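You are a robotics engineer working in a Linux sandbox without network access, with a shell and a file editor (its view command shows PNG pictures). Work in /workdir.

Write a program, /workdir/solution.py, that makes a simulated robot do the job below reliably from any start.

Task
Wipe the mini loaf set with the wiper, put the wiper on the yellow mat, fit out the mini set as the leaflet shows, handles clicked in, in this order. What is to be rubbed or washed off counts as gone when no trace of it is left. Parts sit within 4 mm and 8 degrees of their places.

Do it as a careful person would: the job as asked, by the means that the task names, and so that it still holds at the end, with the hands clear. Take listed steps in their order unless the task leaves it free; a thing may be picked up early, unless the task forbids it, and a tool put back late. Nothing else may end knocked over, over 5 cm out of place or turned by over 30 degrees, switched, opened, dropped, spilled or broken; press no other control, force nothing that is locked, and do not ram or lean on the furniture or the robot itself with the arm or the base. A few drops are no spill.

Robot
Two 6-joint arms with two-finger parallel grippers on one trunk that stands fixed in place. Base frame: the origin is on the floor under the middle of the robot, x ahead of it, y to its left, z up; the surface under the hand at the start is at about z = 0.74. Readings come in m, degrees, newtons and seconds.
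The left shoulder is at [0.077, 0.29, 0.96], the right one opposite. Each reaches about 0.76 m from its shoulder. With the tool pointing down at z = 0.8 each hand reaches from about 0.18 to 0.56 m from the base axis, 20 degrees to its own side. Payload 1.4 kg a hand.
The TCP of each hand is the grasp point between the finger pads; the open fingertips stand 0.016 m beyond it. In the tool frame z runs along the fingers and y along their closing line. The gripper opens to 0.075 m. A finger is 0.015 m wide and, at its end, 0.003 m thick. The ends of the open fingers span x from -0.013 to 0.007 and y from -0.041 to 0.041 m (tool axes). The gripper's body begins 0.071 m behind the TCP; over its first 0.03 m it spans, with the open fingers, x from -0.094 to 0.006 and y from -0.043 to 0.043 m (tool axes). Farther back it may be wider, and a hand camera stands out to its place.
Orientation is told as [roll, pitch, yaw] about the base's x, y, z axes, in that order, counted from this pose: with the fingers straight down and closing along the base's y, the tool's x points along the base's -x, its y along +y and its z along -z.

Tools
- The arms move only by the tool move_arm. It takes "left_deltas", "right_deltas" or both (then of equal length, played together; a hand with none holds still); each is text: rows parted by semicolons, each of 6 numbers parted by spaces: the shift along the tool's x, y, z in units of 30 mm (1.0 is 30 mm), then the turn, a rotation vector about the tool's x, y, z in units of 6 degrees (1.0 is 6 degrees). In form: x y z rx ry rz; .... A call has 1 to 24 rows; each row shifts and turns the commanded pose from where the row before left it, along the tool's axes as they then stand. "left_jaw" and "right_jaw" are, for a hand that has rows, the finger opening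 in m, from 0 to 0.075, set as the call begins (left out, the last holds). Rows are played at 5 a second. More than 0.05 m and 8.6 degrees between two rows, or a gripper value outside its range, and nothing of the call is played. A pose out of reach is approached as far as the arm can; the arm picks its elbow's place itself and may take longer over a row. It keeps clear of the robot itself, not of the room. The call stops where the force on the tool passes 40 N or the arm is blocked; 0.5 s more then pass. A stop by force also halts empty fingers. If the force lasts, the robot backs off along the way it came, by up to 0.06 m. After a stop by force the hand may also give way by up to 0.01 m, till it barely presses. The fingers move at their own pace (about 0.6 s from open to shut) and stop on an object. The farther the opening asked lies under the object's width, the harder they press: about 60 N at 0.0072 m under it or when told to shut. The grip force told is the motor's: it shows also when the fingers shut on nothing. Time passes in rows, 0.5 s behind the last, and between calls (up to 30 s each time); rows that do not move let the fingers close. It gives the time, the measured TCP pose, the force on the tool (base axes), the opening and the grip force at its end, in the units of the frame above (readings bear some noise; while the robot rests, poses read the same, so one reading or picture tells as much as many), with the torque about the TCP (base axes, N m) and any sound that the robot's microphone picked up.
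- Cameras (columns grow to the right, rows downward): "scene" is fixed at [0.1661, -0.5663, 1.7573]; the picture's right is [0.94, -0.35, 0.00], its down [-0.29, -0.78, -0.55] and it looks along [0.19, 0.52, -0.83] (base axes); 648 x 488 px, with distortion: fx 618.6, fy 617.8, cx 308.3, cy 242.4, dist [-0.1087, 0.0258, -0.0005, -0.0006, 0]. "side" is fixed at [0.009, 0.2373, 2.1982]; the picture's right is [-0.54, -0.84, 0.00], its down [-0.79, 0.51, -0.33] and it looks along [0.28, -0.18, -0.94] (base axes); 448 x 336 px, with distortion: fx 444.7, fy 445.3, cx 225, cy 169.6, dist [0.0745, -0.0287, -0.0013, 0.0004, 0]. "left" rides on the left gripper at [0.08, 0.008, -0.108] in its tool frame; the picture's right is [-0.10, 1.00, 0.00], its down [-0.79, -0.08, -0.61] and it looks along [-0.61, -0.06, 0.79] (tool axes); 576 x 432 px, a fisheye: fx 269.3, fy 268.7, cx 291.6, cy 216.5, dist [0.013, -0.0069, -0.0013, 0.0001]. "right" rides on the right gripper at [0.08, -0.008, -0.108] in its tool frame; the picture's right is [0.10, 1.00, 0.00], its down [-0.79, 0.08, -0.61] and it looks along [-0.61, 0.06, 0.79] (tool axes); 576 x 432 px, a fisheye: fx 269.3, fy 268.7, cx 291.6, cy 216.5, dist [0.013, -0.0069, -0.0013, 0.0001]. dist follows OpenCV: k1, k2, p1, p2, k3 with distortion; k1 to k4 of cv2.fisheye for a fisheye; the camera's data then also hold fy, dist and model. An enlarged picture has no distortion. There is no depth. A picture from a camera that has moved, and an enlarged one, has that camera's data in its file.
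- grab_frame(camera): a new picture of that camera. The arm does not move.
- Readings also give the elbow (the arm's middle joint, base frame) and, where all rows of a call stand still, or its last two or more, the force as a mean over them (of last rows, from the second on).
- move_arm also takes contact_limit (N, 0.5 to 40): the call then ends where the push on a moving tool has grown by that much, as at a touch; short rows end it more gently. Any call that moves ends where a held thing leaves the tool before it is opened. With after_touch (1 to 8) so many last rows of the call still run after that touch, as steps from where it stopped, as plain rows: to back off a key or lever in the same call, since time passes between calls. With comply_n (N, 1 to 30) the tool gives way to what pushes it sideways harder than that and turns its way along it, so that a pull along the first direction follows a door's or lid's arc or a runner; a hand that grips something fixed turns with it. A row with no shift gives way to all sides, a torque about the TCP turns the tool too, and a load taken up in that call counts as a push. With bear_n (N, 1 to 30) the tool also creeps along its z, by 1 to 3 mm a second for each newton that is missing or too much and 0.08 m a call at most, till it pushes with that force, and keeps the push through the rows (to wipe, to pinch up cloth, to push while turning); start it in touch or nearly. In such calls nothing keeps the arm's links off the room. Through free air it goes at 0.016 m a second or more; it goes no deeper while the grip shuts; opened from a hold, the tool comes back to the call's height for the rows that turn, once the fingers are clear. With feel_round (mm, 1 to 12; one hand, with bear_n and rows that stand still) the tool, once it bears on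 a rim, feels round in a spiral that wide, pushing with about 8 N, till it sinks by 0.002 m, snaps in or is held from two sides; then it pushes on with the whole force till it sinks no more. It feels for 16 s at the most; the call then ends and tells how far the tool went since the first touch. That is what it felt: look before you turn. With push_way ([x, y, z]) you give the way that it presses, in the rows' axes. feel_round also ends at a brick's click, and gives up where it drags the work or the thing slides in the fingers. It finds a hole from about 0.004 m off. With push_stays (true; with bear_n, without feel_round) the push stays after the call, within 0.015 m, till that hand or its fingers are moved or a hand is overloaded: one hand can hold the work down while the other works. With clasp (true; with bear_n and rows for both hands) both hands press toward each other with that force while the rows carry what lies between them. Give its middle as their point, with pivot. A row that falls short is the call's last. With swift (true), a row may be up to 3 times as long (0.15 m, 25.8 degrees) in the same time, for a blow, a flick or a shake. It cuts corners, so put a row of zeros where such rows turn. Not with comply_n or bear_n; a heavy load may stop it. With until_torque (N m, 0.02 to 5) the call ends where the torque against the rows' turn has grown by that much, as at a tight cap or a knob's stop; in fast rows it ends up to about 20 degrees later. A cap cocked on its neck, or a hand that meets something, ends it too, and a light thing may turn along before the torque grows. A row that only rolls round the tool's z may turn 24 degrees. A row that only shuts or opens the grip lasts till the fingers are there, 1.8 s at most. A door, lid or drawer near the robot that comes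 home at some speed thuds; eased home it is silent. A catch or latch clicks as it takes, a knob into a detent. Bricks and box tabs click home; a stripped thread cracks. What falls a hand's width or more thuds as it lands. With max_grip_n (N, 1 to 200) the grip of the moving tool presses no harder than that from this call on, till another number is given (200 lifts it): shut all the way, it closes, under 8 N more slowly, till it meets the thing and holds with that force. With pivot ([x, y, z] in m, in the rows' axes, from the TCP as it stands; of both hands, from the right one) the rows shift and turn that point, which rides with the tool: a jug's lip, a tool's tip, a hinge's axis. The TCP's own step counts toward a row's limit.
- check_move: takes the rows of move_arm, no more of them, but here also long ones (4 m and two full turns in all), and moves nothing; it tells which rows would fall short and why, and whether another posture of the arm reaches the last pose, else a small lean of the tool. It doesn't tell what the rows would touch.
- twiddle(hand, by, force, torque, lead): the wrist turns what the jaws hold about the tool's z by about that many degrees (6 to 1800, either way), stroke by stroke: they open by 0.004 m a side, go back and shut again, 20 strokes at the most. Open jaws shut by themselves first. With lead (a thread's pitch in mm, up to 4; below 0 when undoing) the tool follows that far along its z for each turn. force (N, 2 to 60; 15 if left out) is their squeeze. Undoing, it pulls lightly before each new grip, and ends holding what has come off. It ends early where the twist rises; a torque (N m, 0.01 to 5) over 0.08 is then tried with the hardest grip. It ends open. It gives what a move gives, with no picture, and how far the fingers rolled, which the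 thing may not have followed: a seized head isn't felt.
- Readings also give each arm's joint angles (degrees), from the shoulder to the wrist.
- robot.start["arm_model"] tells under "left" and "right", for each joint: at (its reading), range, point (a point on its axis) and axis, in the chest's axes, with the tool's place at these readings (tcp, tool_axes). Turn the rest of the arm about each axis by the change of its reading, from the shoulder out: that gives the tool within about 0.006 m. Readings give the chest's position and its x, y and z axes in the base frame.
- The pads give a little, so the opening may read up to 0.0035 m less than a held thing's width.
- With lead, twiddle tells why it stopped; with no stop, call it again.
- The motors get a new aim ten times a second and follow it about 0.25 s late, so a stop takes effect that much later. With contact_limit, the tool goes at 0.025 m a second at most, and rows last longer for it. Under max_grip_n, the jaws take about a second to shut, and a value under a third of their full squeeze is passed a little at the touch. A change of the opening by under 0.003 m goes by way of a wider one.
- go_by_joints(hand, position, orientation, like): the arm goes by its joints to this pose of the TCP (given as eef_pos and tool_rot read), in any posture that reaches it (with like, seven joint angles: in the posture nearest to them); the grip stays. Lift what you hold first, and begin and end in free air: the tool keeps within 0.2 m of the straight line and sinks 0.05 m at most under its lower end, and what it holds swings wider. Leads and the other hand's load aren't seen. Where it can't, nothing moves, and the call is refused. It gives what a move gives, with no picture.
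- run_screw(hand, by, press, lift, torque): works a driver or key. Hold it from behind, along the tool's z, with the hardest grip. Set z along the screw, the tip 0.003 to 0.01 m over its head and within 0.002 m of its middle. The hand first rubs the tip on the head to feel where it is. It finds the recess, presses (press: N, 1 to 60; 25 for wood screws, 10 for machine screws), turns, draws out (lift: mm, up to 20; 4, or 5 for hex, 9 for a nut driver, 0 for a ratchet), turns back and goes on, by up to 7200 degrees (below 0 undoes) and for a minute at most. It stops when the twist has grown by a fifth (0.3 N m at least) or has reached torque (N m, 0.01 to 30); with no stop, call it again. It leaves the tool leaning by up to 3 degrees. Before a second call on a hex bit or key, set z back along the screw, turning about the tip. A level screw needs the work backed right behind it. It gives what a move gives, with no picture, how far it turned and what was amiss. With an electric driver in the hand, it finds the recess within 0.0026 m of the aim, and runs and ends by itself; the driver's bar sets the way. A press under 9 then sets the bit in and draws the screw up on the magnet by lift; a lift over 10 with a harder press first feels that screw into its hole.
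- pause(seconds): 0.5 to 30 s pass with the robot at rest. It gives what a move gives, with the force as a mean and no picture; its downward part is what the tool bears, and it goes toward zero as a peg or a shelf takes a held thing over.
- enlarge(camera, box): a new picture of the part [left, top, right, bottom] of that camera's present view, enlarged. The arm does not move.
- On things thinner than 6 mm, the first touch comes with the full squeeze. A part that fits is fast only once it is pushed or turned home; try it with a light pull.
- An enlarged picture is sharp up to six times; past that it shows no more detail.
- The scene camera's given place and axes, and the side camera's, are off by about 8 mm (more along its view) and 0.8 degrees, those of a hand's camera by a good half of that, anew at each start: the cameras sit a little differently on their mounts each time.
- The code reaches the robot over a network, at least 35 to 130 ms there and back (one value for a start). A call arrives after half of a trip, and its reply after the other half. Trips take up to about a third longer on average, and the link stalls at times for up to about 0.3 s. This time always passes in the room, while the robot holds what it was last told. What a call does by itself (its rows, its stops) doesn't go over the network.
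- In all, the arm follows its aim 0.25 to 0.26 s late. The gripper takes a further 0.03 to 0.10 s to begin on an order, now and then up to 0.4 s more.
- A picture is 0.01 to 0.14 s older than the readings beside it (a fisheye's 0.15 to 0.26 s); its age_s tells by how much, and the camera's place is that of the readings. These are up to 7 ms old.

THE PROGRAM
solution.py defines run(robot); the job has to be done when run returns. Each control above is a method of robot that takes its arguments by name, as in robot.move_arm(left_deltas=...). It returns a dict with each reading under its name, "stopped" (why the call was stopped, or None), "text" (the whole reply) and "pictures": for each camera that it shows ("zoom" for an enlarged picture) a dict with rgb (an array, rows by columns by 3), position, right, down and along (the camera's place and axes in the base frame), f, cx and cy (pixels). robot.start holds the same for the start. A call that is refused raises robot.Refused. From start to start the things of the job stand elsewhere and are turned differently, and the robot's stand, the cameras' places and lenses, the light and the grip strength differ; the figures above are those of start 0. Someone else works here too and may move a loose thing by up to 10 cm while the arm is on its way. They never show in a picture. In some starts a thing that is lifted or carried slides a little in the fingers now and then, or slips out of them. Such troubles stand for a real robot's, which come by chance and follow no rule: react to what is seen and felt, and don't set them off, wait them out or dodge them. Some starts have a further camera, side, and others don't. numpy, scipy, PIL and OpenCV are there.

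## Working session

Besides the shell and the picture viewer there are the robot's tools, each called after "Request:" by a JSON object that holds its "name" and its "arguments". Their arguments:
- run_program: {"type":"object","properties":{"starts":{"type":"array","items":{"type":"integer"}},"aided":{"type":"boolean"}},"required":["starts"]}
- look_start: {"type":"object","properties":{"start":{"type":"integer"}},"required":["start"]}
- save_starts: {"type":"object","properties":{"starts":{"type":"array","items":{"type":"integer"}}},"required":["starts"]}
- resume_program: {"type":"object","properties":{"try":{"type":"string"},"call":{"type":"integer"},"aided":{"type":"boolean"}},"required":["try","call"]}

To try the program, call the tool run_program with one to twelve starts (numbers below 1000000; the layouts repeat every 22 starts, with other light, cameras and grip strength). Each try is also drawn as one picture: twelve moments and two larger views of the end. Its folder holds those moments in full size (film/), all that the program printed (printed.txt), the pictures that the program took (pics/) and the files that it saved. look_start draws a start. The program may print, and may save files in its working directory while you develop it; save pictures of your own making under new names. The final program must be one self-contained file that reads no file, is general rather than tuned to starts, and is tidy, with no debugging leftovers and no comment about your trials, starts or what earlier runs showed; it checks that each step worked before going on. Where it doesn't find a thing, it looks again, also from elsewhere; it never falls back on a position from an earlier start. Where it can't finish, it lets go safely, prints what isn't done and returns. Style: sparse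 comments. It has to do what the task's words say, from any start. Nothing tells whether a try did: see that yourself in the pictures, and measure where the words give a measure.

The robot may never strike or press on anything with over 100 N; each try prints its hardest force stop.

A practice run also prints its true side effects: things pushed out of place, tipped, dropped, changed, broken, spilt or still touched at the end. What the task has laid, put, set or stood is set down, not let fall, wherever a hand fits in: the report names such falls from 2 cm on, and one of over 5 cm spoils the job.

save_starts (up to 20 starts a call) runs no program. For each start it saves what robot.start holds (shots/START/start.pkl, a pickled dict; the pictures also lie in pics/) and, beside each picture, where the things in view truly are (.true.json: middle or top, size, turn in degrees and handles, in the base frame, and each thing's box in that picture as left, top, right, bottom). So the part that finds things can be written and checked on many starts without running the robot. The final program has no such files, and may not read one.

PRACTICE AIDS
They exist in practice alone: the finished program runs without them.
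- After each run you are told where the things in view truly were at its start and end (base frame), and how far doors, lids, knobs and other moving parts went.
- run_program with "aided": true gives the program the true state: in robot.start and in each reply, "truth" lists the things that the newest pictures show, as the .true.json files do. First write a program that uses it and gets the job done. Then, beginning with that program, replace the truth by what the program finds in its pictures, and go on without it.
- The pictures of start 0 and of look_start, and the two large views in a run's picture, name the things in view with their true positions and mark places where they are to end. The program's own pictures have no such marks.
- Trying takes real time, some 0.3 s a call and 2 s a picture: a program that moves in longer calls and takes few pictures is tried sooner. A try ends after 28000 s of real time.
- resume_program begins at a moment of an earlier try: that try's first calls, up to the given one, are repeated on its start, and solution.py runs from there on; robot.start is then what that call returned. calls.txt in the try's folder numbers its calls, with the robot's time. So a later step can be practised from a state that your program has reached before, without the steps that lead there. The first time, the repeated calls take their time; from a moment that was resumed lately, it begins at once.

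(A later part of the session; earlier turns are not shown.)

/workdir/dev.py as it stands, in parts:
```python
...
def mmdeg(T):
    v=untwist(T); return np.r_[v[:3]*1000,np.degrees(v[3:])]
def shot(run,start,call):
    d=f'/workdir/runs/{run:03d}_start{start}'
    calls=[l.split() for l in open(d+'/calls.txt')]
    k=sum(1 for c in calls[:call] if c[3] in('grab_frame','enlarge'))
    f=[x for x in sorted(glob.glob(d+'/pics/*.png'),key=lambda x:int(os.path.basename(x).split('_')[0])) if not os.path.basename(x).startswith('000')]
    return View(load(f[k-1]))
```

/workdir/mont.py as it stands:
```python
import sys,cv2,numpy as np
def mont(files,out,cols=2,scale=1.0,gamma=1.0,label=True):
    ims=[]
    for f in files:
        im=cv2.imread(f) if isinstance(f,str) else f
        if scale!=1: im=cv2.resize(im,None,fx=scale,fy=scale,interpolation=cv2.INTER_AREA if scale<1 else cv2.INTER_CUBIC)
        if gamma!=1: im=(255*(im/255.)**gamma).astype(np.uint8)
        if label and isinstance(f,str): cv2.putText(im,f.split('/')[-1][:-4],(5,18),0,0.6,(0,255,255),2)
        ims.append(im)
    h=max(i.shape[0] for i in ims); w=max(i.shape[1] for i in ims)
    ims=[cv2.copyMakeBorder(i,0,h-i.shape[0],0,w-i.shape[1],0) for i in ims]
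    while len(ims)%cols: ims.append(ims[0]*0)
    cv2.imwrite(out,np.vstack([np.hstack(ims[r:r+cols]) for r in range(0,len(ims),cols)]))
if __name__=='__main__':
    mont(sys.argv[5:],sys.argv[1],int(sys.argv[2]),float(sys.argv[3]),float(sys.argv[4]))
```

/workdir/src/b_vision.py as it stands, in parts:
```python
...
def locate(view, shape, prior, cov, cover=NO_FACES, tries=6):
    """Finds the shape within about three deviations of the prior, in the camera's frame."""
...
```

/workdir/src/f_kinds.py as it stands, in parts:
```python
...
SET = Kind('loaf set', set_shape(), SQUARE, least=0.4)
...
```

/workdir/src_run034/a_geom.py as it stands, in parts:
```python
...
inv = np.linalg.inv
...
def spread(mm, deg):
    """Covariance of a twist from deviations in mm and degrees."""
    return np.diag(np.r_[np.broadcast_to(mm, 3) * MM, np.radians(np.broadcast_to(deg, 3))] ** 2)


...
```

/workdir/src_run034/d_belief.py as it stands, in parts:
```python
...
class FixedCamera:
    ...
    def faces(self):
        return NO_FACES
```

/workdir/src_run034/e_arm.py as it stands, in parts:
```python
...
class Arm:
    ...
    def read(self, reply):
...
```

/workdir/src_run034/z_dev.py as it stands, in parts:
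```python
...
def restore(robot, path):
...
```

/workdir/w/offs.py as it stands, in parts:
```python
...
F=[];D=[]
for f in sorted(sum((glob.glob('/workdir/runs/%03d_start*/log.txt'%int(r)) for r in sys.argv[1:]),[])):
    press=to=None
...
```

View /workdir/tmp/a.png

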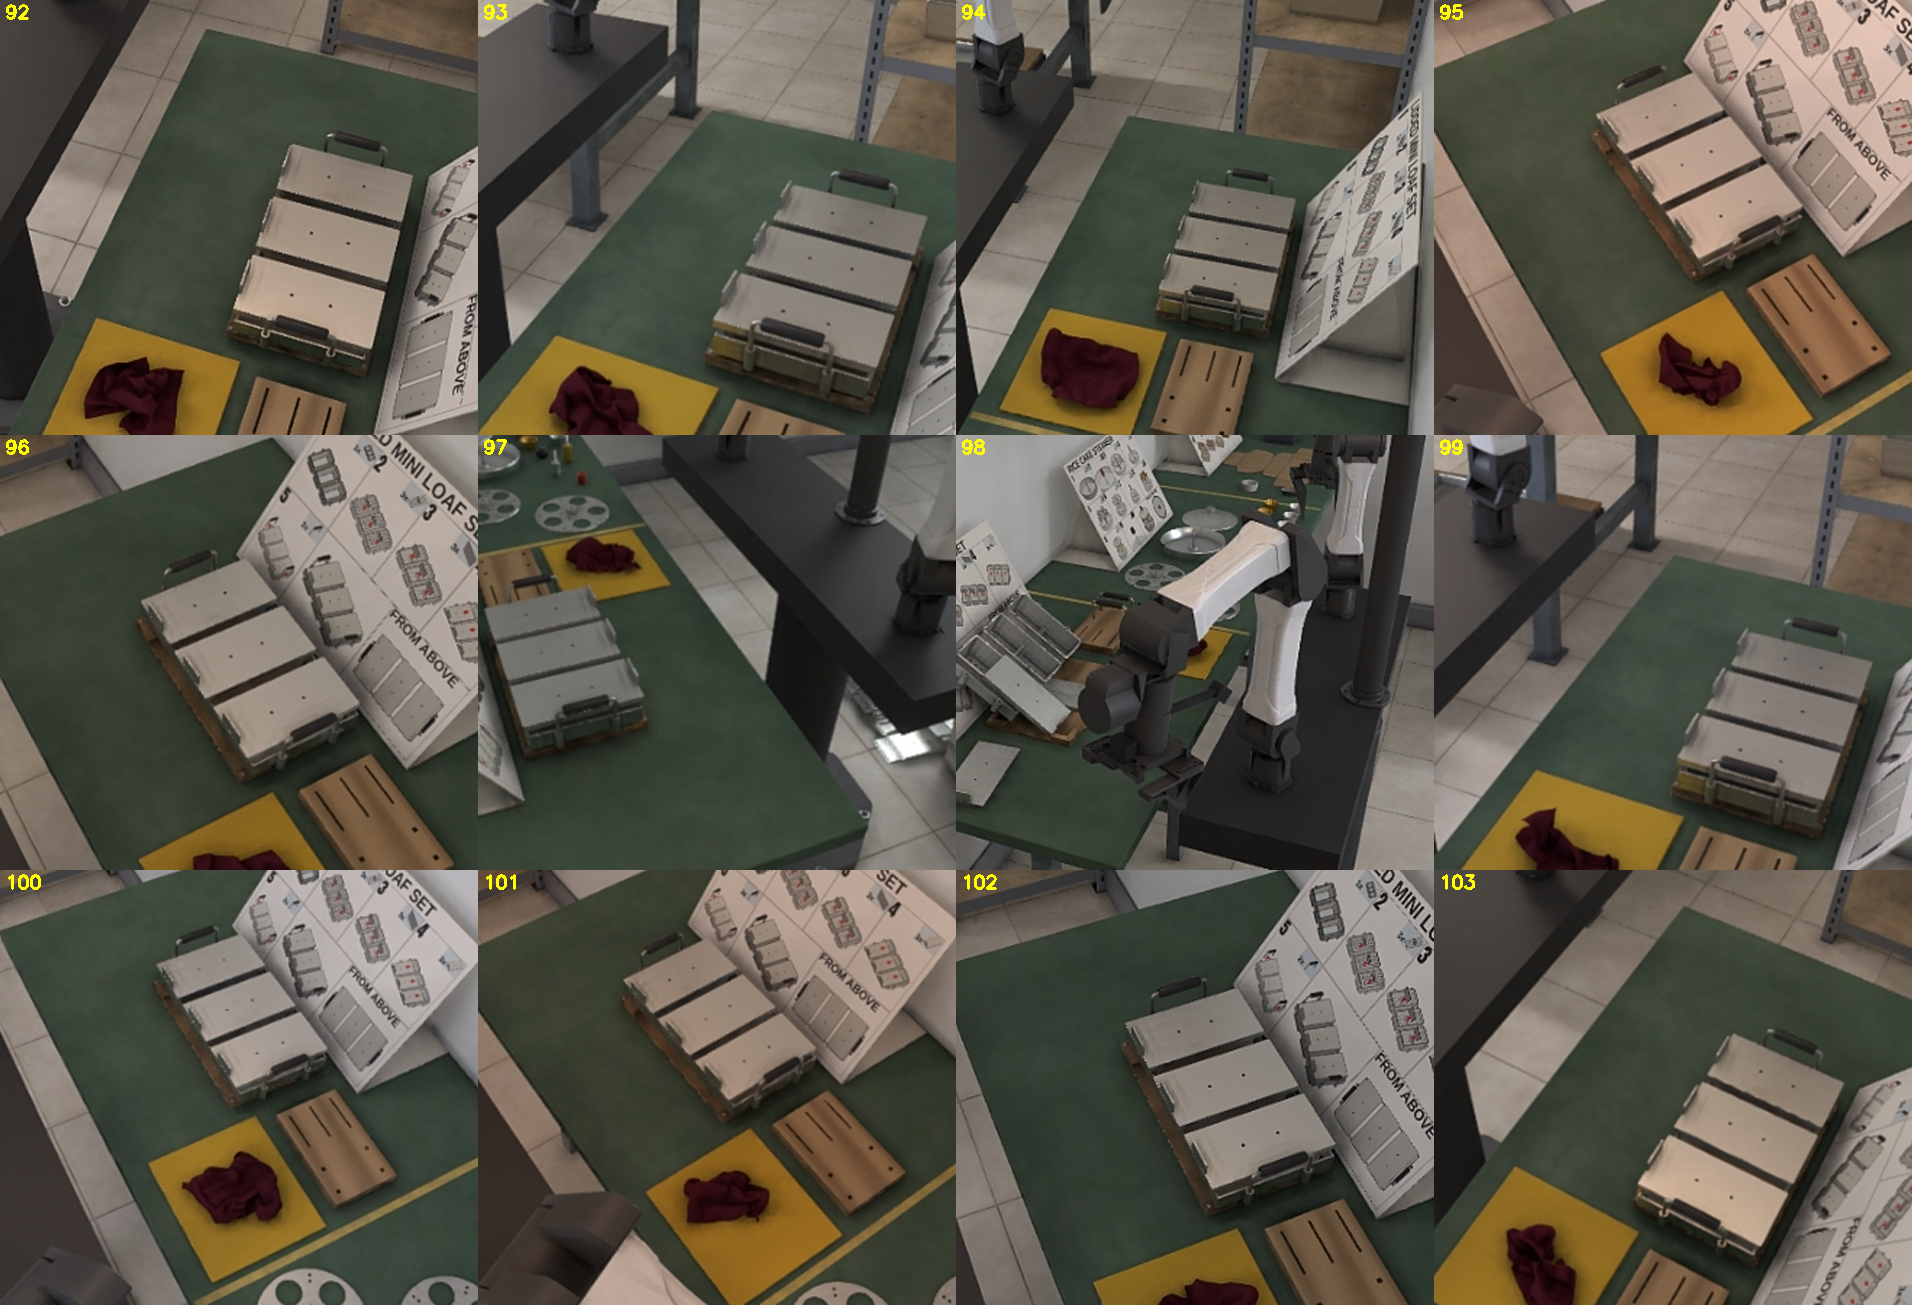

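```bash
cd /workdir && sed -n 1,260p src/b_vision.py
```

```text
# ---------------------------------------------------------------- pictures

EDGE = 0.025
NO_FACES = np.zeros((0, 4, 3))


class Shape:
    """Edge samples, opaque four-sided faces and solid boxes of a rigid thing, given in mm."""

    def __init__(self):
        self.P, self.D = np.zeros((0, 3)), np.zeros((0, 3))
        self.radius, self.tag = np.zeros(0), np.zeros(0, str)
        self.faces, self.seats, self.halves = NO_FACES, np.zeros((0, 4, 4)), np.zeros((0, 3))

    def line(self, a, b, tag, radius=0.0, step=4.0, n=None):
        a, b = np.array(a, float), np.array(b, float)
        n = n or max(1, round(norm(b - a) / step))
        P = (a + np.outer((np.arange(n) + 0.5) / n, b - a)) * MM
        for r in ([radius, -radius] if radius else [0.0]):
            self.P, self.D = np.r_[self.P, P], np.r_[self.D, np.tile(unit(b - a), (n, 1))]
            self.radius, self.tag = np.r_[self.radius, [r * MM] * n], np.r_[self.tag, [tag] * n]

    def ring(self, c, r, tag, n=8):
        for t in np.arange(n) * 2 * np.pi / n:
            p, d = c + r * np.array([np.cos(t), np.sin(t), 0]), np.array([-np.sin(t), np.cos(t), 0])
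            self.line(p - d, p + d, tag, n=1)

    def face(self, *corners):
        self.faces = np.r_[self.faces, np.array([corners], float) * MM]

    def band(self, lower, upper):
        for i in range(4):
            self.face(lower[i - 1], lower[i], upper[i], upper[i - 1])

    def block(self, lower, upper):
        self.band(lower, upper)
        self.face(*lower)
        self.face(*upper)

    def solid(self, x0, x1, y0, y1, z0, z1, T=np.eye(4)):
        self.seats = np.r_[self.seats, [T @ offset((x0 + x1) / 2, (y0 + y1) / 2, (z0 + z1) / 2)]]
        self.halves = np.r_[self.halves, [np.abs([x1 - x0, y1 - y0, z1 - z0]) * MM / 2]]

    def box(self, x0, x1, y0, y1, z0, z1):
        self.block(oblong(x0, x1, y0, y1, z0), oblong(x0, x1, y0, y1, z1))
        self.solid(x0, x1, y0, y1, z0, z1)

    def add(self, other, T):
        self.P, self.D = np.r_[self.P, apply(T, other.P)], np.r_[self.D, other.D @ T[:3, :3].T]
        self.radius, self.tag = np.r_[self.radius, other.radius], np.r_[self.tag, other.tag]
        self.faces = np.r_[self.faces, apply(T, other.faces)]
        self.seats, self.halves = np.r_[self.seats, T @ other.seats], np.r_[self.halves, other.halves]

    def corners(self):
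        return apply(self.seats, self.halves[:, None] * np.transpose(grid(*[(-1, 1)] * 3)))

    def rims(self):
        """Points along the edges of the solids."""
        return np.concatenate([np.linspace(box[i], box[i + k], int(norm(box[i + k] - box[i]) / (3.5 * MM)) + 2)
                               for box in self.corners() for k in (1, 2, 4) for i in range(8) if not i & k])

    def outline(self, T):
        """Sample points in the camera's frame; those of a rod lie on its silhouette."""
        P, D = apply(T, self.P), self.D @ T[:3, :3].T
        return P + self.radius[:, None] * unit(np.cross(D, P)), D


def oblong(x0, x1, y0, y1, z):
    return [(x0, y0, z), (x1, y0, z), (x1, y1, z), (x0, y1, z)]


def hidden(P, faces, slack=0.4 * MM):
    """Which points lie behind one of the faces, all in the camera's frame."""
    if not len(faces) or not len(P):
        return np.zeros(len(P), bool)
    sides = np.cross(faces, np.roll(faces, -1, 1))
    s = (P @ sides.reshape(-1, 3).T).reshape(len(P), -1, 4)
    within = (s > 0).all(2) | (s < 0).all(2)
    n = unit(np.cross(faces[:, 2] - faces[:, 0], faces[:, 3] - faces[:, 1]))
    d = (n * faces.mean(1)).sum(1)
    n, d = n * np.sign(d)[:, None], np.abs(d)
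    return (within & (P @ n.T > d + slack)).any(1)


class Picture:
    BINS, FAINT = 8, EDGE

    def __init__(self, rgb):
        self.rgb, (self.h, self.w) = rgb, rgb.shape[:2]
        self.grad = self.maps = None

    def gradients(self):
        if self.grad is None:
            soft = cv2.GaussianBlur(np.log(self.rgb.astype(np.float32) + 0.3 * self.rgb.mean()), (0, 0), 0.8)
            self.grad = np.dstack([cv2.Sobel(soft, -1, 1, 0) / 8, cv2.Sobel(soft, -1, 0, 1) / 8])
        return self.grad

    @staticmethod
    def strength(gx, gy, nx, ny):
        across = norm(gx * nx + gy * ny, axis=-1)
        return np.maximum(across - 0.8 * norm(gy * nx - gx * ny, axis=-1), 0)

    def edge_maps(self):
        """Per edge direction and per tolerance, how surely an edge passes each pixel."""
        if self.maps is None:
            g = self.gradients()
            u, v = np.meshgrid(np.arange(self.w, dtype=np.float32), np.arange(self.h, dtype=np.float32))
            self.maps = {r: np.zeros((self.BINS, self.h, self.w), np.float32) for r in (1, 2, 4)}
            for b in range(self.BINS):
                nx, ny = float(np.cos(b * np.pi / self.BINS)), float(np.sin(b * np.pi / self.BINS))
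                s = self.strength(g[..., :3], g[..., 3:], nx, ny)
                crest = np.all([s >= cv2.remap(s, u + k * nx, v + k * ny, cv2.INTER_LINEAR) for k in (-1, 1)], 0)
                s = crest * s * s / (s * s + self.FAINT ** 2)
                for r in self.maps:
                    disc = cv2.getStructuringElement(cv2.MORPH_ELLIPSE, (2 * r + 1, 2 * r + 1))
                    m = cv2.GaussianBlur(cv2.dilate(s, disc), (0, 0), 0.6 * r)
                    self.maps[r][b, 1:-1, 1:-1] = (m - 0.5 * cv2.blur(m, (31, 31)))[1:-1, 1:-1]
        return self.maps

    def profiles(self, uv, n, reach):
        """Edge strength along the normals n, in half-pixel steps."""
        d = np.arange(-2 * reach, 2 * reach + 1) / 2
        at = (uv[:, None] + d[:, None] * n[:, None]).astype(np.float32)
        g = self.gradients()
        gx, gy = (cv2.remap(np.ascontiguousarray(part), at[..., 0], at[..., 1], cv2.INTER_CUBIC)
                  for part in (g[..., :3], g[..., 3:]))
        return d, self.strength(gx, gy, n[:, 0, None, None], n[:, 1, None, None])


class View(Picture):
    """A picture with its lens, and the faces in the camera's frame that hide parts of it."""

    def __init__(self, picture):
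        super().__init__(picture['rgb'])
        axes = np.stack([picture['right'], picture['down'], picture['along']], 1)
        self.told = frame(picture['position'], Rotation.from_matrix(axes).as_matrix())
        self.c, self.cover, self.fisheye = picture, NO_FACES, picture.get('model') == 'fisheye'

    def project(self, P):
        c, (x, y, z) = self.c, np.moveaxis(P, -1, 0)
        k = c.get('dist', np.zeros(5))
        if self.fisheye:
            r = np.hypot(x, y) + 1e-12
            t = np.arctan2(r, z)
            g = t * (1 + k[0] * t ** 2 + k[1] * t ** 4 + k[2] * t ** 6 + k[3] * t ** 8) / r
            x, y = x * g, y * g
        else:
            x, y = (np.clip(v / np.maximum(z, 1e-4), -4, 4) for v in (x, y))
            r = np.minimum(x * x + y * y, 1.0)
            g = 1 + k[0] * r + k[1] * r ** 2 + k[4] * r ** 3
            x, y = (x * g + 2 * k[2] * x * y + k[3] * (r + 2 * x * x),
                    y * g + k[2] * (r + 2 * y * y) + 2 * k[3] * x * y)
        return np.stack([c['cx'] + c['f'] * x, c['cy'] + c.get('fy', c['f']) * y], -1) - 0.5

    def in_sight(self, P, margin=4):
        u, v = np.moveaxis(self.project(P), -1, 0)
        ok = (u > margin) & (u < self.w - 1 - margin) & (v > margin) & (v < self.h - 1 - margin)
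        return ok & (P[..., 2] > (0.5 if self.fisheye else 0.2) * norm(P, axis=-1))

    def colours(self, P):
        """The colours at a grid of points in the camera's frame, and where the picture has them."""
        uv = self.project(P).astype(np.float32)
        return cv2.remap(self.rgb, uv, None, cv2.INTER_LINEAR, borderMode=cv2.BORDER_REPLICATE), self.in_sight(P, 1)

    def samples(self, shape, T, cover=None):
        """Pixels, normals and their change with a twist of the shape at T in the camera's frame."""
        P, D = shape.outline(T)
        uv = self.project(P)
        t = self.project(P + 1e-4 * D) - uv
        moves = np.stack([np.broadcast_to(a, P.shape) for a in T[:3, :3].T]
                         + [np.cross(a, P - T[:3, 3]) for a in T[:3, :3].T], 1)
        J = (self.project(P[:, None] + 1e-5 * moves) - uv[:, None]) / 1e-5
        seen = self.in_sight(P) & (norm(np.cross(D, unit(P)), axis=1) > 0.25)
        if cover is not None:
            seen[seen] = ~hidden(P[seen], np.r_[apply(T, shape.faces), self.cover, cover])
        return uv, unit(t[:, ::-1] * [1, -1]), J, seen


class Fit:
    """A shape's pose in a camera's frame, with its covariance and the share of edges that were met."""

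    def __init__(self, T, cov, met=np.zeros(0), tags=np.zeros(0, str), off=0.0):
        self.T, self.cov, self.count, self.off = T, cov, len(met), off
        self.score = met.mean() if len(met) else 0.0
        self.tab = met[tags == 'tab'].mean() if (tags == 'tab').sum() > 7 else self.score


def edge_offsets(view, uv, n, reach):
    """Offsets of the edge crests along each normal, and how sure each is."""
    d, s = view.profiles(uv, n, reach)
    a, b, c = s[:, :-2], s[:, 1:-1], s[:, 2:]
    crest = (b > a) & (b >= c)
    at = d[1:-1] + 0.25 * (a - c) / np.minimum(a - 2 * b + c, -1e-9) * crest
    return at, crest * b * b / (b * b + EDGE ** 2)


def refine(view, shape, T, prior, cov, cover=NO_FACES, widths=(2.0, 1.4, 1.0, 0.7, 0.7)):
    """Draws the shape's edges onto the picture's."""
    known = inv(cov)
    seen = view.samples(shape, T, cover)[3]
    if seen.sum() < 8:
        return Fit(T, cov)
    share = min(1.0, 40 / seen.sum())
    for width in widths:
        uv, n, J, _ = (v[seen] for v in view.samples(shape, T))
        A = (J * n[:, None]).sum(2)
        at, sure = edge_offsets(view, uv, n, int(3 * width) + 1)
        step, away = np.zeros(6), untwist(inv(prior) @ T)
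        for _ in range(6):
            w = sure * np.exp(-0.5 * ((at - (A @ step)[:, None]) / width) ** 2)
            total = w.sum(1)
            aim = (w * at).sum(1) / (total + 1e-9)
            weight = share * total / (total + 0.25) / 0.5 ** 2
            H = (A.T * weight) @ A + known
            step = np.linalg.solve(H, A.T @ (weight * aim) - known @ away)
        T = T @ twist(step)
    away = untwist(inv(prior) @ T)
    return Fit(T, inv(H), w.max(1), shape.tag[seen], float(np.sqrt(away @ known @ away)))


def locate(view, shape, prior, cov, cover=NO_FACES, tries=6):
    """Finds the shape within about three deviations of the prior, in the camera's frame."""
    uv, n, J, seen = view.samples(shape, prior, cover)
    if seen.sum() < 8:
        return Fit(prior, cov)
    rng = np.random.default_rng(0)
    pick = rng.permutation(np.flatnonzero(seen))[:400]
    L = np.linalg.cholesky(cov + 1e-14 * np.eye(6))
    B = np.einsum('nkd,kj->jnd', J[pick], L)
    _, sigma, axes = np.linalg.svd(B.reshape(6, -1).T / np.sqrt(len(pick)), full_matrices=False)
    B, L = np.einsum('ij,jnd->ind', axes, B).astype(np.float32), L @ axes.T
    layer = np.round(np.arctan2(n[pick, 1], n[pick, 0]) * view.BINS / np.pi).astype(int) % view.BINS
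    maps, base = view.edge_maps(), uv[pick].astype(np.float32) + 0.5
    caution = max(0.003, 0.5 / len(pick))

    def worth(Z, r, count):
        out = []
        for z in np.array_split(Z, len(Z) // 4000 + 1):
            at = (base[:count] + np.tensordot(z.astype(np.float32), B[:, :count], 1)).astype(np.int32)
            out.append(maps[r][layer[:count], at[..., 1].clip(0, view.h - 1), at[..., 0].clip(0, view.w - 1)].mean(1))
        return np.concatenate(out) - caution * (Z * Z).sum(1)

    def best_apart(Z, value, keep, apart):
        chosen = []
        for i in np.argsort(-value)[:40 * keep]:
            if not chosen or norm((Z[chosen] - Z[i]) * sigma, axis=1).min() > apart:
                chosen.append(i)
                if len(chosen) == keep:
                    break
        return Z[chosen]

    count = int(np.clip(6 * np.prod(np.maximum(1.0, sigma * 0.8)), 300, 100000))
    Z = np.r_[np.zeros((1, 6)), 1.25 * rng.standard_normal((count, 6))]
    Z = best_apart(Z, worth(Z, 4, 120), 120, 4.0)
    for r, jump, keep in ((4, 2.0, 60), (2, 1.2, 24), (1, 0.6, tries)):
        value = worth(Z, r, 400)
        for _ in range(10):
            trial = Z[:, None] + rng.standard_normal((len(Z), 12, 6)) * np.minimum(0.6, jump / (sigma + 1e-9))
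```

```bash
cd /workdir && cat src/a_geom.py; sed -n 86,175p runs/036_start98/calls.txt | cut -c1-70 | paste - - ; ls runs/036_start98/pics | head -60 | tr '\n' ' '; cat fake.py | head -60; cat py dev.py
```

```text
import cv2
import numpy as np
from scipy import ndimage
from scipy.linalg import block_diag
from scipy.spatial import ConvexHull
from scipy.spatial.transform import Rotation

MM = 0.001
TABLE = 0.74
DOWN = np.diag([-1.0, 1.0, -1.0])
inv = np.linalg.inv
norm = np.linalg.norm


# ---------------------------------------------------------------- poses

def rotmat(v):
    return Rotation.from_rotvec(v).as_matrix()


def rotvec(R):
    return Rotation.from_matrix(R).as_rotvec()


def turn(axis, deg):
    a, i = np.radians(deg), 'xyz'.index(axis)
    j, k, R = (i + 1) % 3, (i + 2) % 3, np.zeros(np.shape(a) + (3, 3))
    R[..., i, i], R[..., j, j], R[..., k, k], R[..., k, j], R[..., j, k] = 1, np.cos(a), np.cos(a), np.sin(a), -np.sin(a)
    return R


def frame(p=(0, 0, 0), R=np.eye(3)):
    T = np.zeros(np.broadcast_shapes(np.shape(p)[:-1], np.shape(R)[:-2]) + (4, 4))
    T[..., :3, :3], T[..., :3, 3], T[..., 3, 3] = R, p, 1
    return T


def offset(x=0.0, y=0.0, z=0.0, R=np.eye(3)):
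    """A pose whose shift is given in mm."""
    return frame(np.stack(np.broadcast_arrays(x, y, z), -1) * MM, R)


def grid(*ranges):
    """All combinations of the values, one array for each range."""
    return [v.ravel() for v in np.meshgrid(*ranges, indexing='ij')]


def flat(x, y, yaw=0.0, z=TABLE):
    return frame(np.stack(np.broadcast_arrays(x, y, z), -1), turn('z', yaw))


def tool(p, yaw=0.0, lean=0.0):
    """Tool pose; with lean above 0 the fingers point away from the hand's camera."""
    return frame(p, turn('z', yaw) @ turn('y', np.negative(lean)) @ DOWN)


def tips(x, y, z, yaw=0.0, lean=0.0, roll=0.0):
    """Tool pose with the fingertips at a place given in mm; the roll is about the x axis of that place."""
    return offset(x, y, z, turn('x', roll) @ turn('z', yaw) @ turn('y', np.negative(lean)) @ DOWN) @ offset(z=-16)


def raised(T, mm):
    return offset(z=mm) @ T


def backed(T, mm):
    """A tool pose drawn up within the plane between its fingers."""
    closing = T[..., :3, 1]
    return frame(unit([0, 0, 1] - closing * closing[..., 2:]) * mm * MM) @ T


def apply(T, P):
    P = np.asarray(P, float)
    return P @ np.swapaxes(T[..., :3, :3], -1, -2) + (T[..., None, :3, 3] if T.ndim > 2 else T[:3, 3])


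def yaw_of(T):
    return np.degrees(np.arctan2(T[1, 0], T[0, 0]))


def upright(T):
    return flat(*T[:2, 3], yaw_of(T), T[2, 3])


def tilt_of(T):
    return np.degrees(np.arccos(np.clip(T[2, 2], -1, 1)))


def unit(v):
    return v / (norm(v, axis=-1, keepdims=True) + 1e-12)


def twist(v):
    return frame(v[:3], rotmat(v[3:]))


def untwist(T):
    return np.r_[T[:3, 3], rotvec(T[:3, :3])]


def between(A, B, share):
    return frame(A[:3, 3] + share * (B[:3, 3] - A[:3, 3]),
                 A[:3, :3] @ rotmat(share * rotvec(A[:3, :3].T @ B[:3, :3])))


def gap(A, B):
    """Distance in mm and angle in degrees between two poses."""
    v = untwist(inv(A) @ B)
    return norm(v[:3]) / MM, np.degrees(norm(v[3:]))


def adjoint(T):
    R = T[:3, :3]
    return np.block([[R, np.cross(T[:3, 3], R.T).T], [np.zeros((3, 3)), R]])


def spread(mm, deg):
    """Covariance of a twist from deviations in mm and degrees."""
    return np.diag(np.r_[np.broadcast_to(mm, 3) * MM, np.radians(np.broadcast_to(deg, 3))] ** 2)


def carried(cov, T):
    A = adjoint(T)
    return A @ cov @ A.T
86 202.0 s move_arm	87 207.4 s move_arm
88 209.8 s move_arm	89 210.8 s move_arm
90 211.6 s move_arm	91 212.4 s move_arm
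92 213.2 s move_arm	93 214.1 s move_arm
94 214.9 s move_arm	95 215.7 s move_arm
96 216.6 s move_arm	97 217.4 s move_arm
98 218.2 s move_arm	99 222.4 s move_arm
100 224.6 s move_arm	101 230.1 s move_arm
102 235.5 s move_arm	103 241.1 s move_arm
104 243.5 s move_arm	105 249.0 s move_arm
106 254.4 s move_arm	107 259.8 s move_arm
108 262.1 s move_arm	109 263.1 s move_arm
110 263.9 s move_arm	111 264.8 s move_arm
112 265.6 s move_arm	113 266.4 s move_arm
114 267.4 s move_arm	115 268.2 s move_arm
116 269.1 s move_arm	117 269.9 s move_arm
118 270.7 s move_arm	119 275.2 s move_arm
120 277.0 s move_arm	121 278.6 s move_arm
122 280.5 s move_arm	123 285.9 s move_arm
124 288.4 s move_arm	125 289.5 s pause
126 289.6 s grab_frame	127 290.1 s grab_frame
128 290.2 s grab_frame	129 294.5 s move_arm
130 295.6 s pause	131 295.8 s grab_frame
132 296.2 s enlarge	133 298.1 s move_arm
134 299.2 s pause	135 299.3 s grab_frame
136 299.7 s enlarge	137 302.1 s move_arm
138 303.2 s pause	139 303.3 s grab_frame
140 303.7 s enlarge	141 308.8 s move_arm
142 313.6 s move_arm	143 314.7 s pause
144 314.9 s grab_frame	145 315.2 s enlarge
146 321.2 s move_arm	147 322.3 s pause
148 322.4 s grab_frame	149 322.5 s grab_frame
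150 328.1 s move_arm	151 330.5 s move_arm
152 331.6 s pause	153 331.7 s grab_frame
154 333.7 s move_arm	155 335.1 s move_arm
156 341.4 s move_arm	157 343.8 s move_arm
158 349.7 s move_arm	159 350.5 s move_arm
160 352.7 s move_arm	161 358.2 s move_arm
162 363.6 s move_arm	163 369.0 s move_arm
164 371.4 s move_arm	165 376.9 s move_arm
166 382.3 s move_arm	167 387.7 s move_arm
168 390.0 s move_arm	169 391.0 s move_arm
170 391.8 s move_arm	171 392.7 s move_arm
172 393.5 s move_arm	173 394.3 s move_arm
174 395.1 s move_arm	175 396.0 s move_arm
000_left.json 000_left.png 000_right.json 000_right.png 000_scene.json 000_scene.png 000_side.json 000_side.png 007_scene.json 007_scene.png 008_zoom.json 008_zoom.png 009_zoom.json 009_zoom.png 011_zoom.json 011_zoom.png 012_side.json 012_side.png 013_zoom.json 013_zoom.png 014_zoom.json 014_zoom.png 015_zoom.json 015_zoom.png 016_zoom.json 016_zoom.png 020_left.json 020_left.png 024_left.json 024_left.png 030_right.json 030_right.png 034_right.json 034_right.png 039_scene.json 039_scene.png 042_right.json 042_right.png 046_right.json 046_right.png 088_scene.json 088_scene.png 089_side.json 089_side.png 094_left.json 094_left.png 1000_left.json 1000_left.png 1003_left.json 1003_left.png 1004_zoom.json 1004_zoom.png 1007_left.json 1007_left.png 1008_zoom.json 1008_zoom.png 1017_left.json 1017_left.png 1018_zoom.json 1018_zoom.png from dev import *
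class Fake:
    class Refused(Exception): pass
    def __init__(s,i):
        s.start=pickle.load(open(f'/workdir/shots/{i}/start.pkl','rb'))
        s.T={n:frame(s.start[n+'_eef_pos'],Rotation.from_euler('xyz',s.start[n+'_tool_rot'],degrees=True).as_matrix()@DOWN) for n in ('left','right')}
        s.w={'left':0.075,'right':0.075}; s.clock=0; s.thick=lambda n:0.002
    def reply(s,**k):
        r=dict(text='clock snap',stopped=None,clock=s.clock,pictures={})
        for n in s.T:
            r[n+'_eef_pos']=s.T[n][:3,3]; r[n+'_tool_rot']=Rotation.from_matrix(s.T[n][:3,:3]@DOWN).as_euler('xyz',degrees=True)
            r[n+'_gripper_width']=s.w[n]; r[n+'_wrist_force']=r[n+'_torque']=[0,0,0]
        r.update(k); return r
    def move_arm(s,**k):
        for n in s.T:
            if n+'_deltas' in k:
                rows=np.array([r.split() for r in k[n+'_deltas'].split(';')],float); assert len(rows)<=24
                for r in rows:
                    assert norm(r[:3])*0.03<=0.05 and norm(r[3:])*6<=8.6,r
                    s.T[n]=s.T[n]@twist(r*np.repeat([0.03,np.radians(6)],3))
                s.clock+=0.2*len(rows)+0.6
                if n+'_jaw' in k: s.w[n]=k[n+'_jaw'] or s.thick(n)
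        return s.reply()
    def go_by_joints(s,**k): return s.reply()
    def pause(s,seconds): s.clock+=seconds; return s.reply()
    def grab_frame(s,camera): return s.reply(pictures={camera:s.start['pictures'][camera]})
    def enlarge(s,camera,box):
        v=View(s.start['pictures'][camera]); c=v.c
        mid=np.array([box[0]+box[2],box[1]+box[3]])/2; h=(box[2]-box[0])/2; k=288/h
        z=dict(c); z.pop('dist',None); z.pop('model',None); z['f']=z['fy']=c['f']*k; z['cx']=288+(c['cx']-mid[0])*k; z['cy']=288+(c['cy']-mid[1])*k
        u,w=np.meshgrid(np.arange(576)+.5,np.arange(576)+.5)
        z['rgb']=v.colours(np.dstack([(u-z['cx'])/z['f'],(w-z['cy'])/z['f'],np.ones_like(u)]))[0]
        return s.reply(pictures={'zoom':z})
def ideal(i):
    """A job whose things stand at the truth and whose looks always succeed."""
    r=Fake(i); job=Job(Counted(r))
    P=lambda t:np.array(t.get('centre',t.get('top')))
    def T(t): return flat(*P(t)[:2],t['yaw']+90)
    job.put(job.set,T(named(i,'loaf set')[0]),ON_TABLE); sy=job.set.pose[1,3]
    job.put(job.rack,flat(0.56,sy-0.234),ON_TABLE)
    for th,t in zip(job.floors,named(i,'floor')): job.put(th,T(t),ON_TABLE)
    for th,t in zip(job.lids,named(i,'lid')): job.put(th,T(t),ON_TABLE)
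    for thing, place in zip(job.dividers + job.handles, np.r_[SLOTS, HOLES]): job.put(thing,place,ON_TABLE,job.rack)
    job.mat=Thing(Kind('mat',block_shape(105,95,0,4))); job.put(job.mat,flat(0.385,sy-0.278),ON_TABLE)
    corners = np.concatenate([apply(thing.pose, thing.shape.corners()).reshape(-1, 3) for thing in (job.mat, job.rack,*job.floors,*job.lids)])
    job.bounds = ConvexHull(corners[:, :2]).equations
    job.look=lambda *a:True; job.see=lambda *a:True; job.see_fingers=lambda *a:True
    job.press=lambda route,z,x=0,y=0,newtons=0: (route.arm.line(route.at(x,y,max(z,0))),max(z,0))[1]
    job.cloth_cells=lambda *a:np.array([[0.385,sy-0.278,0.75]])
    def thick(n):
        a=job.left if n=='left' else job.right
        f=sys._getframe()
        while f and 'grips' not in f.f_locals: f=f.f_back
        return f.f_locals['grips'].width if f else 0.003
    r.thick=thick
    job.stained=lambda tin: [job.overlooks(apply(job.set.pose,level_grid(np.array([-70,70,tin-27,tin+27])*MM,TIN_Z*MM,0.0107)).reshape(-1,3)).__next__(),False][1]
    job.slide_lid=lambda route:(job.carry(route,route.at(-154,0,24)),route.arm.line(route.at()),job.release(route,IN_SET),True)[3]
    return job
#!/bin/bash
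cd /workdir; PYTHONPATH=/workdir:$PYTHONPATH exec python3 "$@"
import os; os.environ['OFFLINE']='1'
import json,glob,cv2,numpy as np,pickle,sys,os,time
for _f in sorted(glob.glob('/workdir/src/[a-z]_*.py')): exec(compile(open(_f).read(),_f,'exec'))
from mont import mont
np.set_printoptions(precision=2,suppress=True,linewidth=170)
def load(path):
    path=path.replace('.png','')
    c=json.load(open(path+'.json'))
    for k in ('position','right','down','along','dist'):
        if k in c: c[k]=np.array(c[k],float)
    c['rgb']=cv2.imread(path+'.png')[:,:,::-1].copy()
    return c
def pic(run,n,start='*'):
    return load(glob.glob(f'/workdir/runs/{run:03d}_start{start}/pics/{n:03d}_*.png')[0])
def truth(i):
    th={}
    for f in glob.glob(f'/workdir/shots/{i%22}/pics/*.true.json'):
        for x in json.load(open(f))['things']:
            th[(x['name'],tuple(x.get('centre',x.get('top'))))]=x
    return [th[k] for k in sorted(th)]
def named(i,name): return [t for t in truth(i) if name in t['name']]
def overlay(view,items,scale=2,gamma=0.7,crop=None):
    im=cv2.resize(view.rgb[:,:,::-1],None,fx=scale,fy=scale,interpolation=cv2.INTER_CUBIC)
    im=(255*(im/255.)**gamma).astype(np.uint8)
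    for it in items:
        shape,T,col=it[:3]
        uv,n,J,seen=view.samples(shape,T,it[3] if len(it)>3 else NO_FACES)
        for p in ((uv[seen]+0.5)*scale-0.5): cv2.circle(im,(int(p[0]*8),int(p[1]*8)),8,col,-1,cv2.LINE_AA,3)
    if crop: im=im[crop[1]*scale:crop[3]*scale,crop[0]*scale:crop[2]*scale].copy()
    return im
def rect(v,origin,ax,ay,w,h,res=0.0002,grid=0.01,gamma=0.75):
    u=np.arange(-w/2,w/2,res); vv=np.arange(-h/2,h/2,res)
    P=np.array(origin)+u[None,:,None]*np.array(ax)-vv[:,None,None]*np.array(ay)
    uv=v.project(apply(inv(v.pose),P)).astype(np.float32)
    im=cv2.remap(v.rgb[:,:,::-1],uv[...,0],uv[...,1],cv2.INTER_CUBIC)
    im=(255*(im/255.)**gamma).astype(np.uint8)
    for k in range(-30,31):
        x=int(round((k*grid+w/2)/res)); y=int(round((-k*grid+h/2)/res))
        cv2.putText(im,str(round(k*grid*1000)),(x-5,12),0,0.4,(0,255,255)); cv2.putText(im,str(round(k*grid*1000)),(2,y+4),0,0.4,(0,255,255))
        for j in range(-30,31):
            cv2.circle(im,(x,int(round((-j*grid+h/2)/res))),1,(0,0,255),-1)
    return im
def mmdeg(T):
    v=untwist(T); return np.r_[v[:3]*1000,np.degrees(v[3:])]
def shot(run,start,call):
    d=f'/workdir/runs/{run:03d}_start{start}'
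    calls=[l.split() for l in open(d+'/calls.txt')]
    k=sum(1 for c in calls[:call] if c[3] in('grab_frame','enlarge'))
    f=[x for x in sorted(glob.glob(d+'/pics/*.png'),key=lambda x:int(os.path.basename(x).split('_')[0])) if not os.path.basename(x).startswith('000')]
    return View(load(f[k-1]))
```

```bash
cd /workdir && ls runs/037_start98 runs/037_start98/pics | head -40 | tr '\n' ' '; echo; head -3 runs/037_start98/calls.txt; tail -3 runs/037_start98/calls.txt; tail -25 runs/037_start98/solution.py; cat runs/037_start98/printed.txt | head; ls runs/036_start98/pics | grep png | sort -n | sed -n 22,40p | tr '\n' ' '; sed -n 260,285p src/b_vision.py; sed -n 95,112p src/h_hands.py; nproc
```

```text
runs/037_start98: calls.txt film film.png pics printed.txt solution.py  runs/037_start98/pics: 117_left.json 117_left.png 118_zoom.json 118_zoom.png 
1 0.8 s go_by_joints
2 4.7 s move_arm
3 5.5 s go_by_joints
88 209.8 s move_arm
89 209.9 s grab_frame
90 210.0 s enlarge
def run(robot):
    print([l for l in robot.start['text'].split('\n') if l.startswith(('left_eef', 'left_tool', 'left_wrist', 'left_gripper_w'))])
    robot.grab_frame(camera='left')
    robot.enlarge(camera='scene', box=[180, 180, 320, 320])
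['left_eef_pos: [0.5463, 0.1531, 0.7667]', 'left_tool_rot: [-4.0, -17.6, 1.4]', 'left_wrist_force: [2.2, -1.0, 1.4]', 'left_gripper_width: 0.0033']
089_side.png 094_left.png 157_scene.png 158_scene.png 159_side.png 162_left.png 163_zoom.png 166_left.png 167_zoom.png 170_left.png 171_zoom.png 176_right.png 177_zoom.png 180_scene.png 181_side.png 185_left.png 222_scene.png 223_scene.png 224_side.png             trial = Z[:, None] + rng.standard_normal((len(Z), 12, 6)) * np.minimum(0.6, jump / (sigma + 1e-9))
            v = worth(trial.reshape(-1, 6), r, 400).reshape(len(Z), -1)
            better = v.max(1) > value
            Z[better], value[better] = trial[better, v.argmax(1)[better]], v.max(1)[better]
        Z = best_apart(Z, value, keep, r + 0.5)
    fits = [refine(view, shape, prior @ twist(L @ z), prior, cov, cover) for z in Z]
    return max(fits, key=lambda f: f.score * min(1.0, f.count / seen.sum()) ** 0.3 - caution * f.off ** 2)


def around(point, reach):
    return np.repeat(point[:2], 2) + np.array([-1, 1, -1, 1]) * reach


def level_grid(area, z, cell):
    X, Y = np.meshgrid(np.arange(area[0], area[1], cell), np.arange(area[2], area[3], cell))
    return np.dstack([X, Y, np.full_like(X, z)])


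def sightings(view, camera, shape, rest, area, yaws, taken, keep):
    """Likely poses of a shape that lies as at rest, turned by one of the yaws, in the area and off the taken outlines."""
    P, D = apply(rest, shape.P), shape.D @ rest[:3, :3].T
    P += shape.radius[:, None] * unit(np.cross(D, [0, 0, 1]))
    level = np.abs(D[:, 2]) < 0.3
    crowd = (np.abs(P[:, None, 2] - P[level, 2]) < 2.5 * MM).sum(1) * level
    z = P[crowd.argmax(), 2]
    use = np.random.default_rng(0).permutation(np.flatnonzero(level & (np.abs(P[:, 2] - z) < 4 * MM)))[:90]

    def check(self, arm):
        """Raises Astray where the fingers have nothing between them any more."""
        if arm.held and (arm.width < 0.4 * arm.grip_width or 'left the tool' in arm.heard):
            note('SLIPPED', arm.held.name, arm.width, arm.held.pose[:3, 3] * 1000)  # dev
            raise Astray(arm.held)

    def overlooks(self, points, count, *own):
        """Brings a hand's camera over points, which may be a thing's own, each time to another spot; yields its arm."""
        points, room = points[np.linspace(0, len(points) - 1, 24).astype(int)], self.room()
        x, y, z = grid((-150, -110, -75, -40, 0), (-70, -35, 0, 35, 70), (150, 185, 220))
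        spots, costs, poses = points.mean(0) + np.c_[x, y, z] * MM, [], []
        turns = tips(0, 0, 0, *grid(np.arange(-90, 91, 18), (-5, 3, 12, 22, 32)))[:, :3, :3]
        for arm in self.arms:
            T = frame(spots[:, None], turns) @ frame(-arm.eye[:3, 3])
            cost = room.strain(arm, T, 0.075, 10) + 1.5 * np.abs(arm.angles(T)[0] - arm.meant).max(-1) + arm.parked
            fine = np.isfinite(cost)
            P = apply(inv(T[fine] @ arm.eye), points)
2
```

```bash
cd /workdir && cat > w/wide.py <<'E'
from dev import *
import re
from fake import Fake
WIDE=spread([10,8,5],[2,3.5,2.5])
out=[]
for d in sorted(glob.glob('/workdir/runs/03[23]_start*'))+sorted(glob.glob('/workdir/runs/02[89]_start*')):
    if not os.path.exists(d+'/log.txt'): continue
    L=open(d+'/log.txt').read().split('\n')
    ck=[i for i,l in enumerate(L) if 'CHECKPOINT wipe' in l]
    if not ck: continue
    n=int(L[ck[0]].split()[0]); run,start=map(int,re.findall(r'(\d+)_start(\d+)',d)[0])
    try: job=restore(None,d.split('runs/')[1]+'/ck%d.pkl'%n)
    except Exception as e: print(d,repr(e)); continue
    l=[l for l in L[:ck[0]] if ' w loaf set' in l][-1]
    arm=job.left if ' left ' in l else job.right
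    v=shot(run,start,int(l.split()[0])); v.cover=arm.faces()
    home=inv(arm.camera)@job.set.pose
    t=time.time()
    f=locate(v,SET.shape,home,WIDE)
    g=locate(v,SET.shape,home,spread([2,2,1],0.4))
    print(run,start,'%.2f %.2f n%d'%(f.score,g.score,f.count),mmdeg(inv(home)@f.T).round(1),'%.1fs'%(time.time()-t))
E
./py w/wide.py
```

```text
Traceback (most recent call last):
  File "/workdir/w/wide.py", line 16, in <module>
    v=shot(run,start,int(l.split()[0])); v.cover=arm.faces()
  File "/workdir/dev.py", line 50, in shot
    return View(load(f[k-1]))
                     ~^^^^^
IndexError: list index out of range
```

```bash
cd /workdir && for d in runs/03[2-6]_start*; do echo -n "$d:$(ls $d/pics 2>/dev/null| wc -l) "; done; ls runs/033_start70 | head -20 | tr '\n' ' '; df -h /workdir | tail -1
```

```text
runs/032_start56:0 runs/032_start57:0 runs/032_start58:0 runs/032_start59:0 runs/032_start60:0 runs/032_start61:0 runs/032_start62:0 runs/032_start63:0 runs/032_start64:0 runs/032_start65:0 runs/032_start66:0 runs/032_start67:0 runs/033_start68:0 runs/033_start69:0 runs/033_start70:0 runs/033_start71:0 runs/033_start72:0 runs/033_start73:0 runs/033_start74:0 runs/033_start75:0 runs/033_start76:0 runs/033_start77:0 runs/033_start78:0 runs/033_start79:0 runs/034_start80:308 runs/034_start81:294 runs/034_start82:284 runs/034_start83:286 runs/034_start84:282 runs/034_start85:288 runs/034_start86:296 runs/034_start87:284 runs/034_start88:290 runs/034_start89:314 runs/034_start90:288 runs/034_start91:304 runs/035_start89:6 runs/036_start100:270 runs/036_start101:338 runs/036_start102:294 runs/036_start103:316 runs/036_start92:330 runs/036_start93:290 runs/036_start94:286 runs/036_start95:290 runs/036_start96:272 runs/036_start97:282 runs/036_start98:774 runs/036_start99:272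 calls.txt ck137.pkl ck29.pkl film.png log.txt moves.pkl printed.txt solution.py tin128_98.png tin132_0.png tin137_-98.png v006_1.jpg v007_2.jpg v008_3.jpg v009_4.jpg v010_5.jpg v011_6.jpg v014_7.jpg v015_8.jpg v018_10.jpg /dev/vda        252G  7.9G   74G  10% /
```

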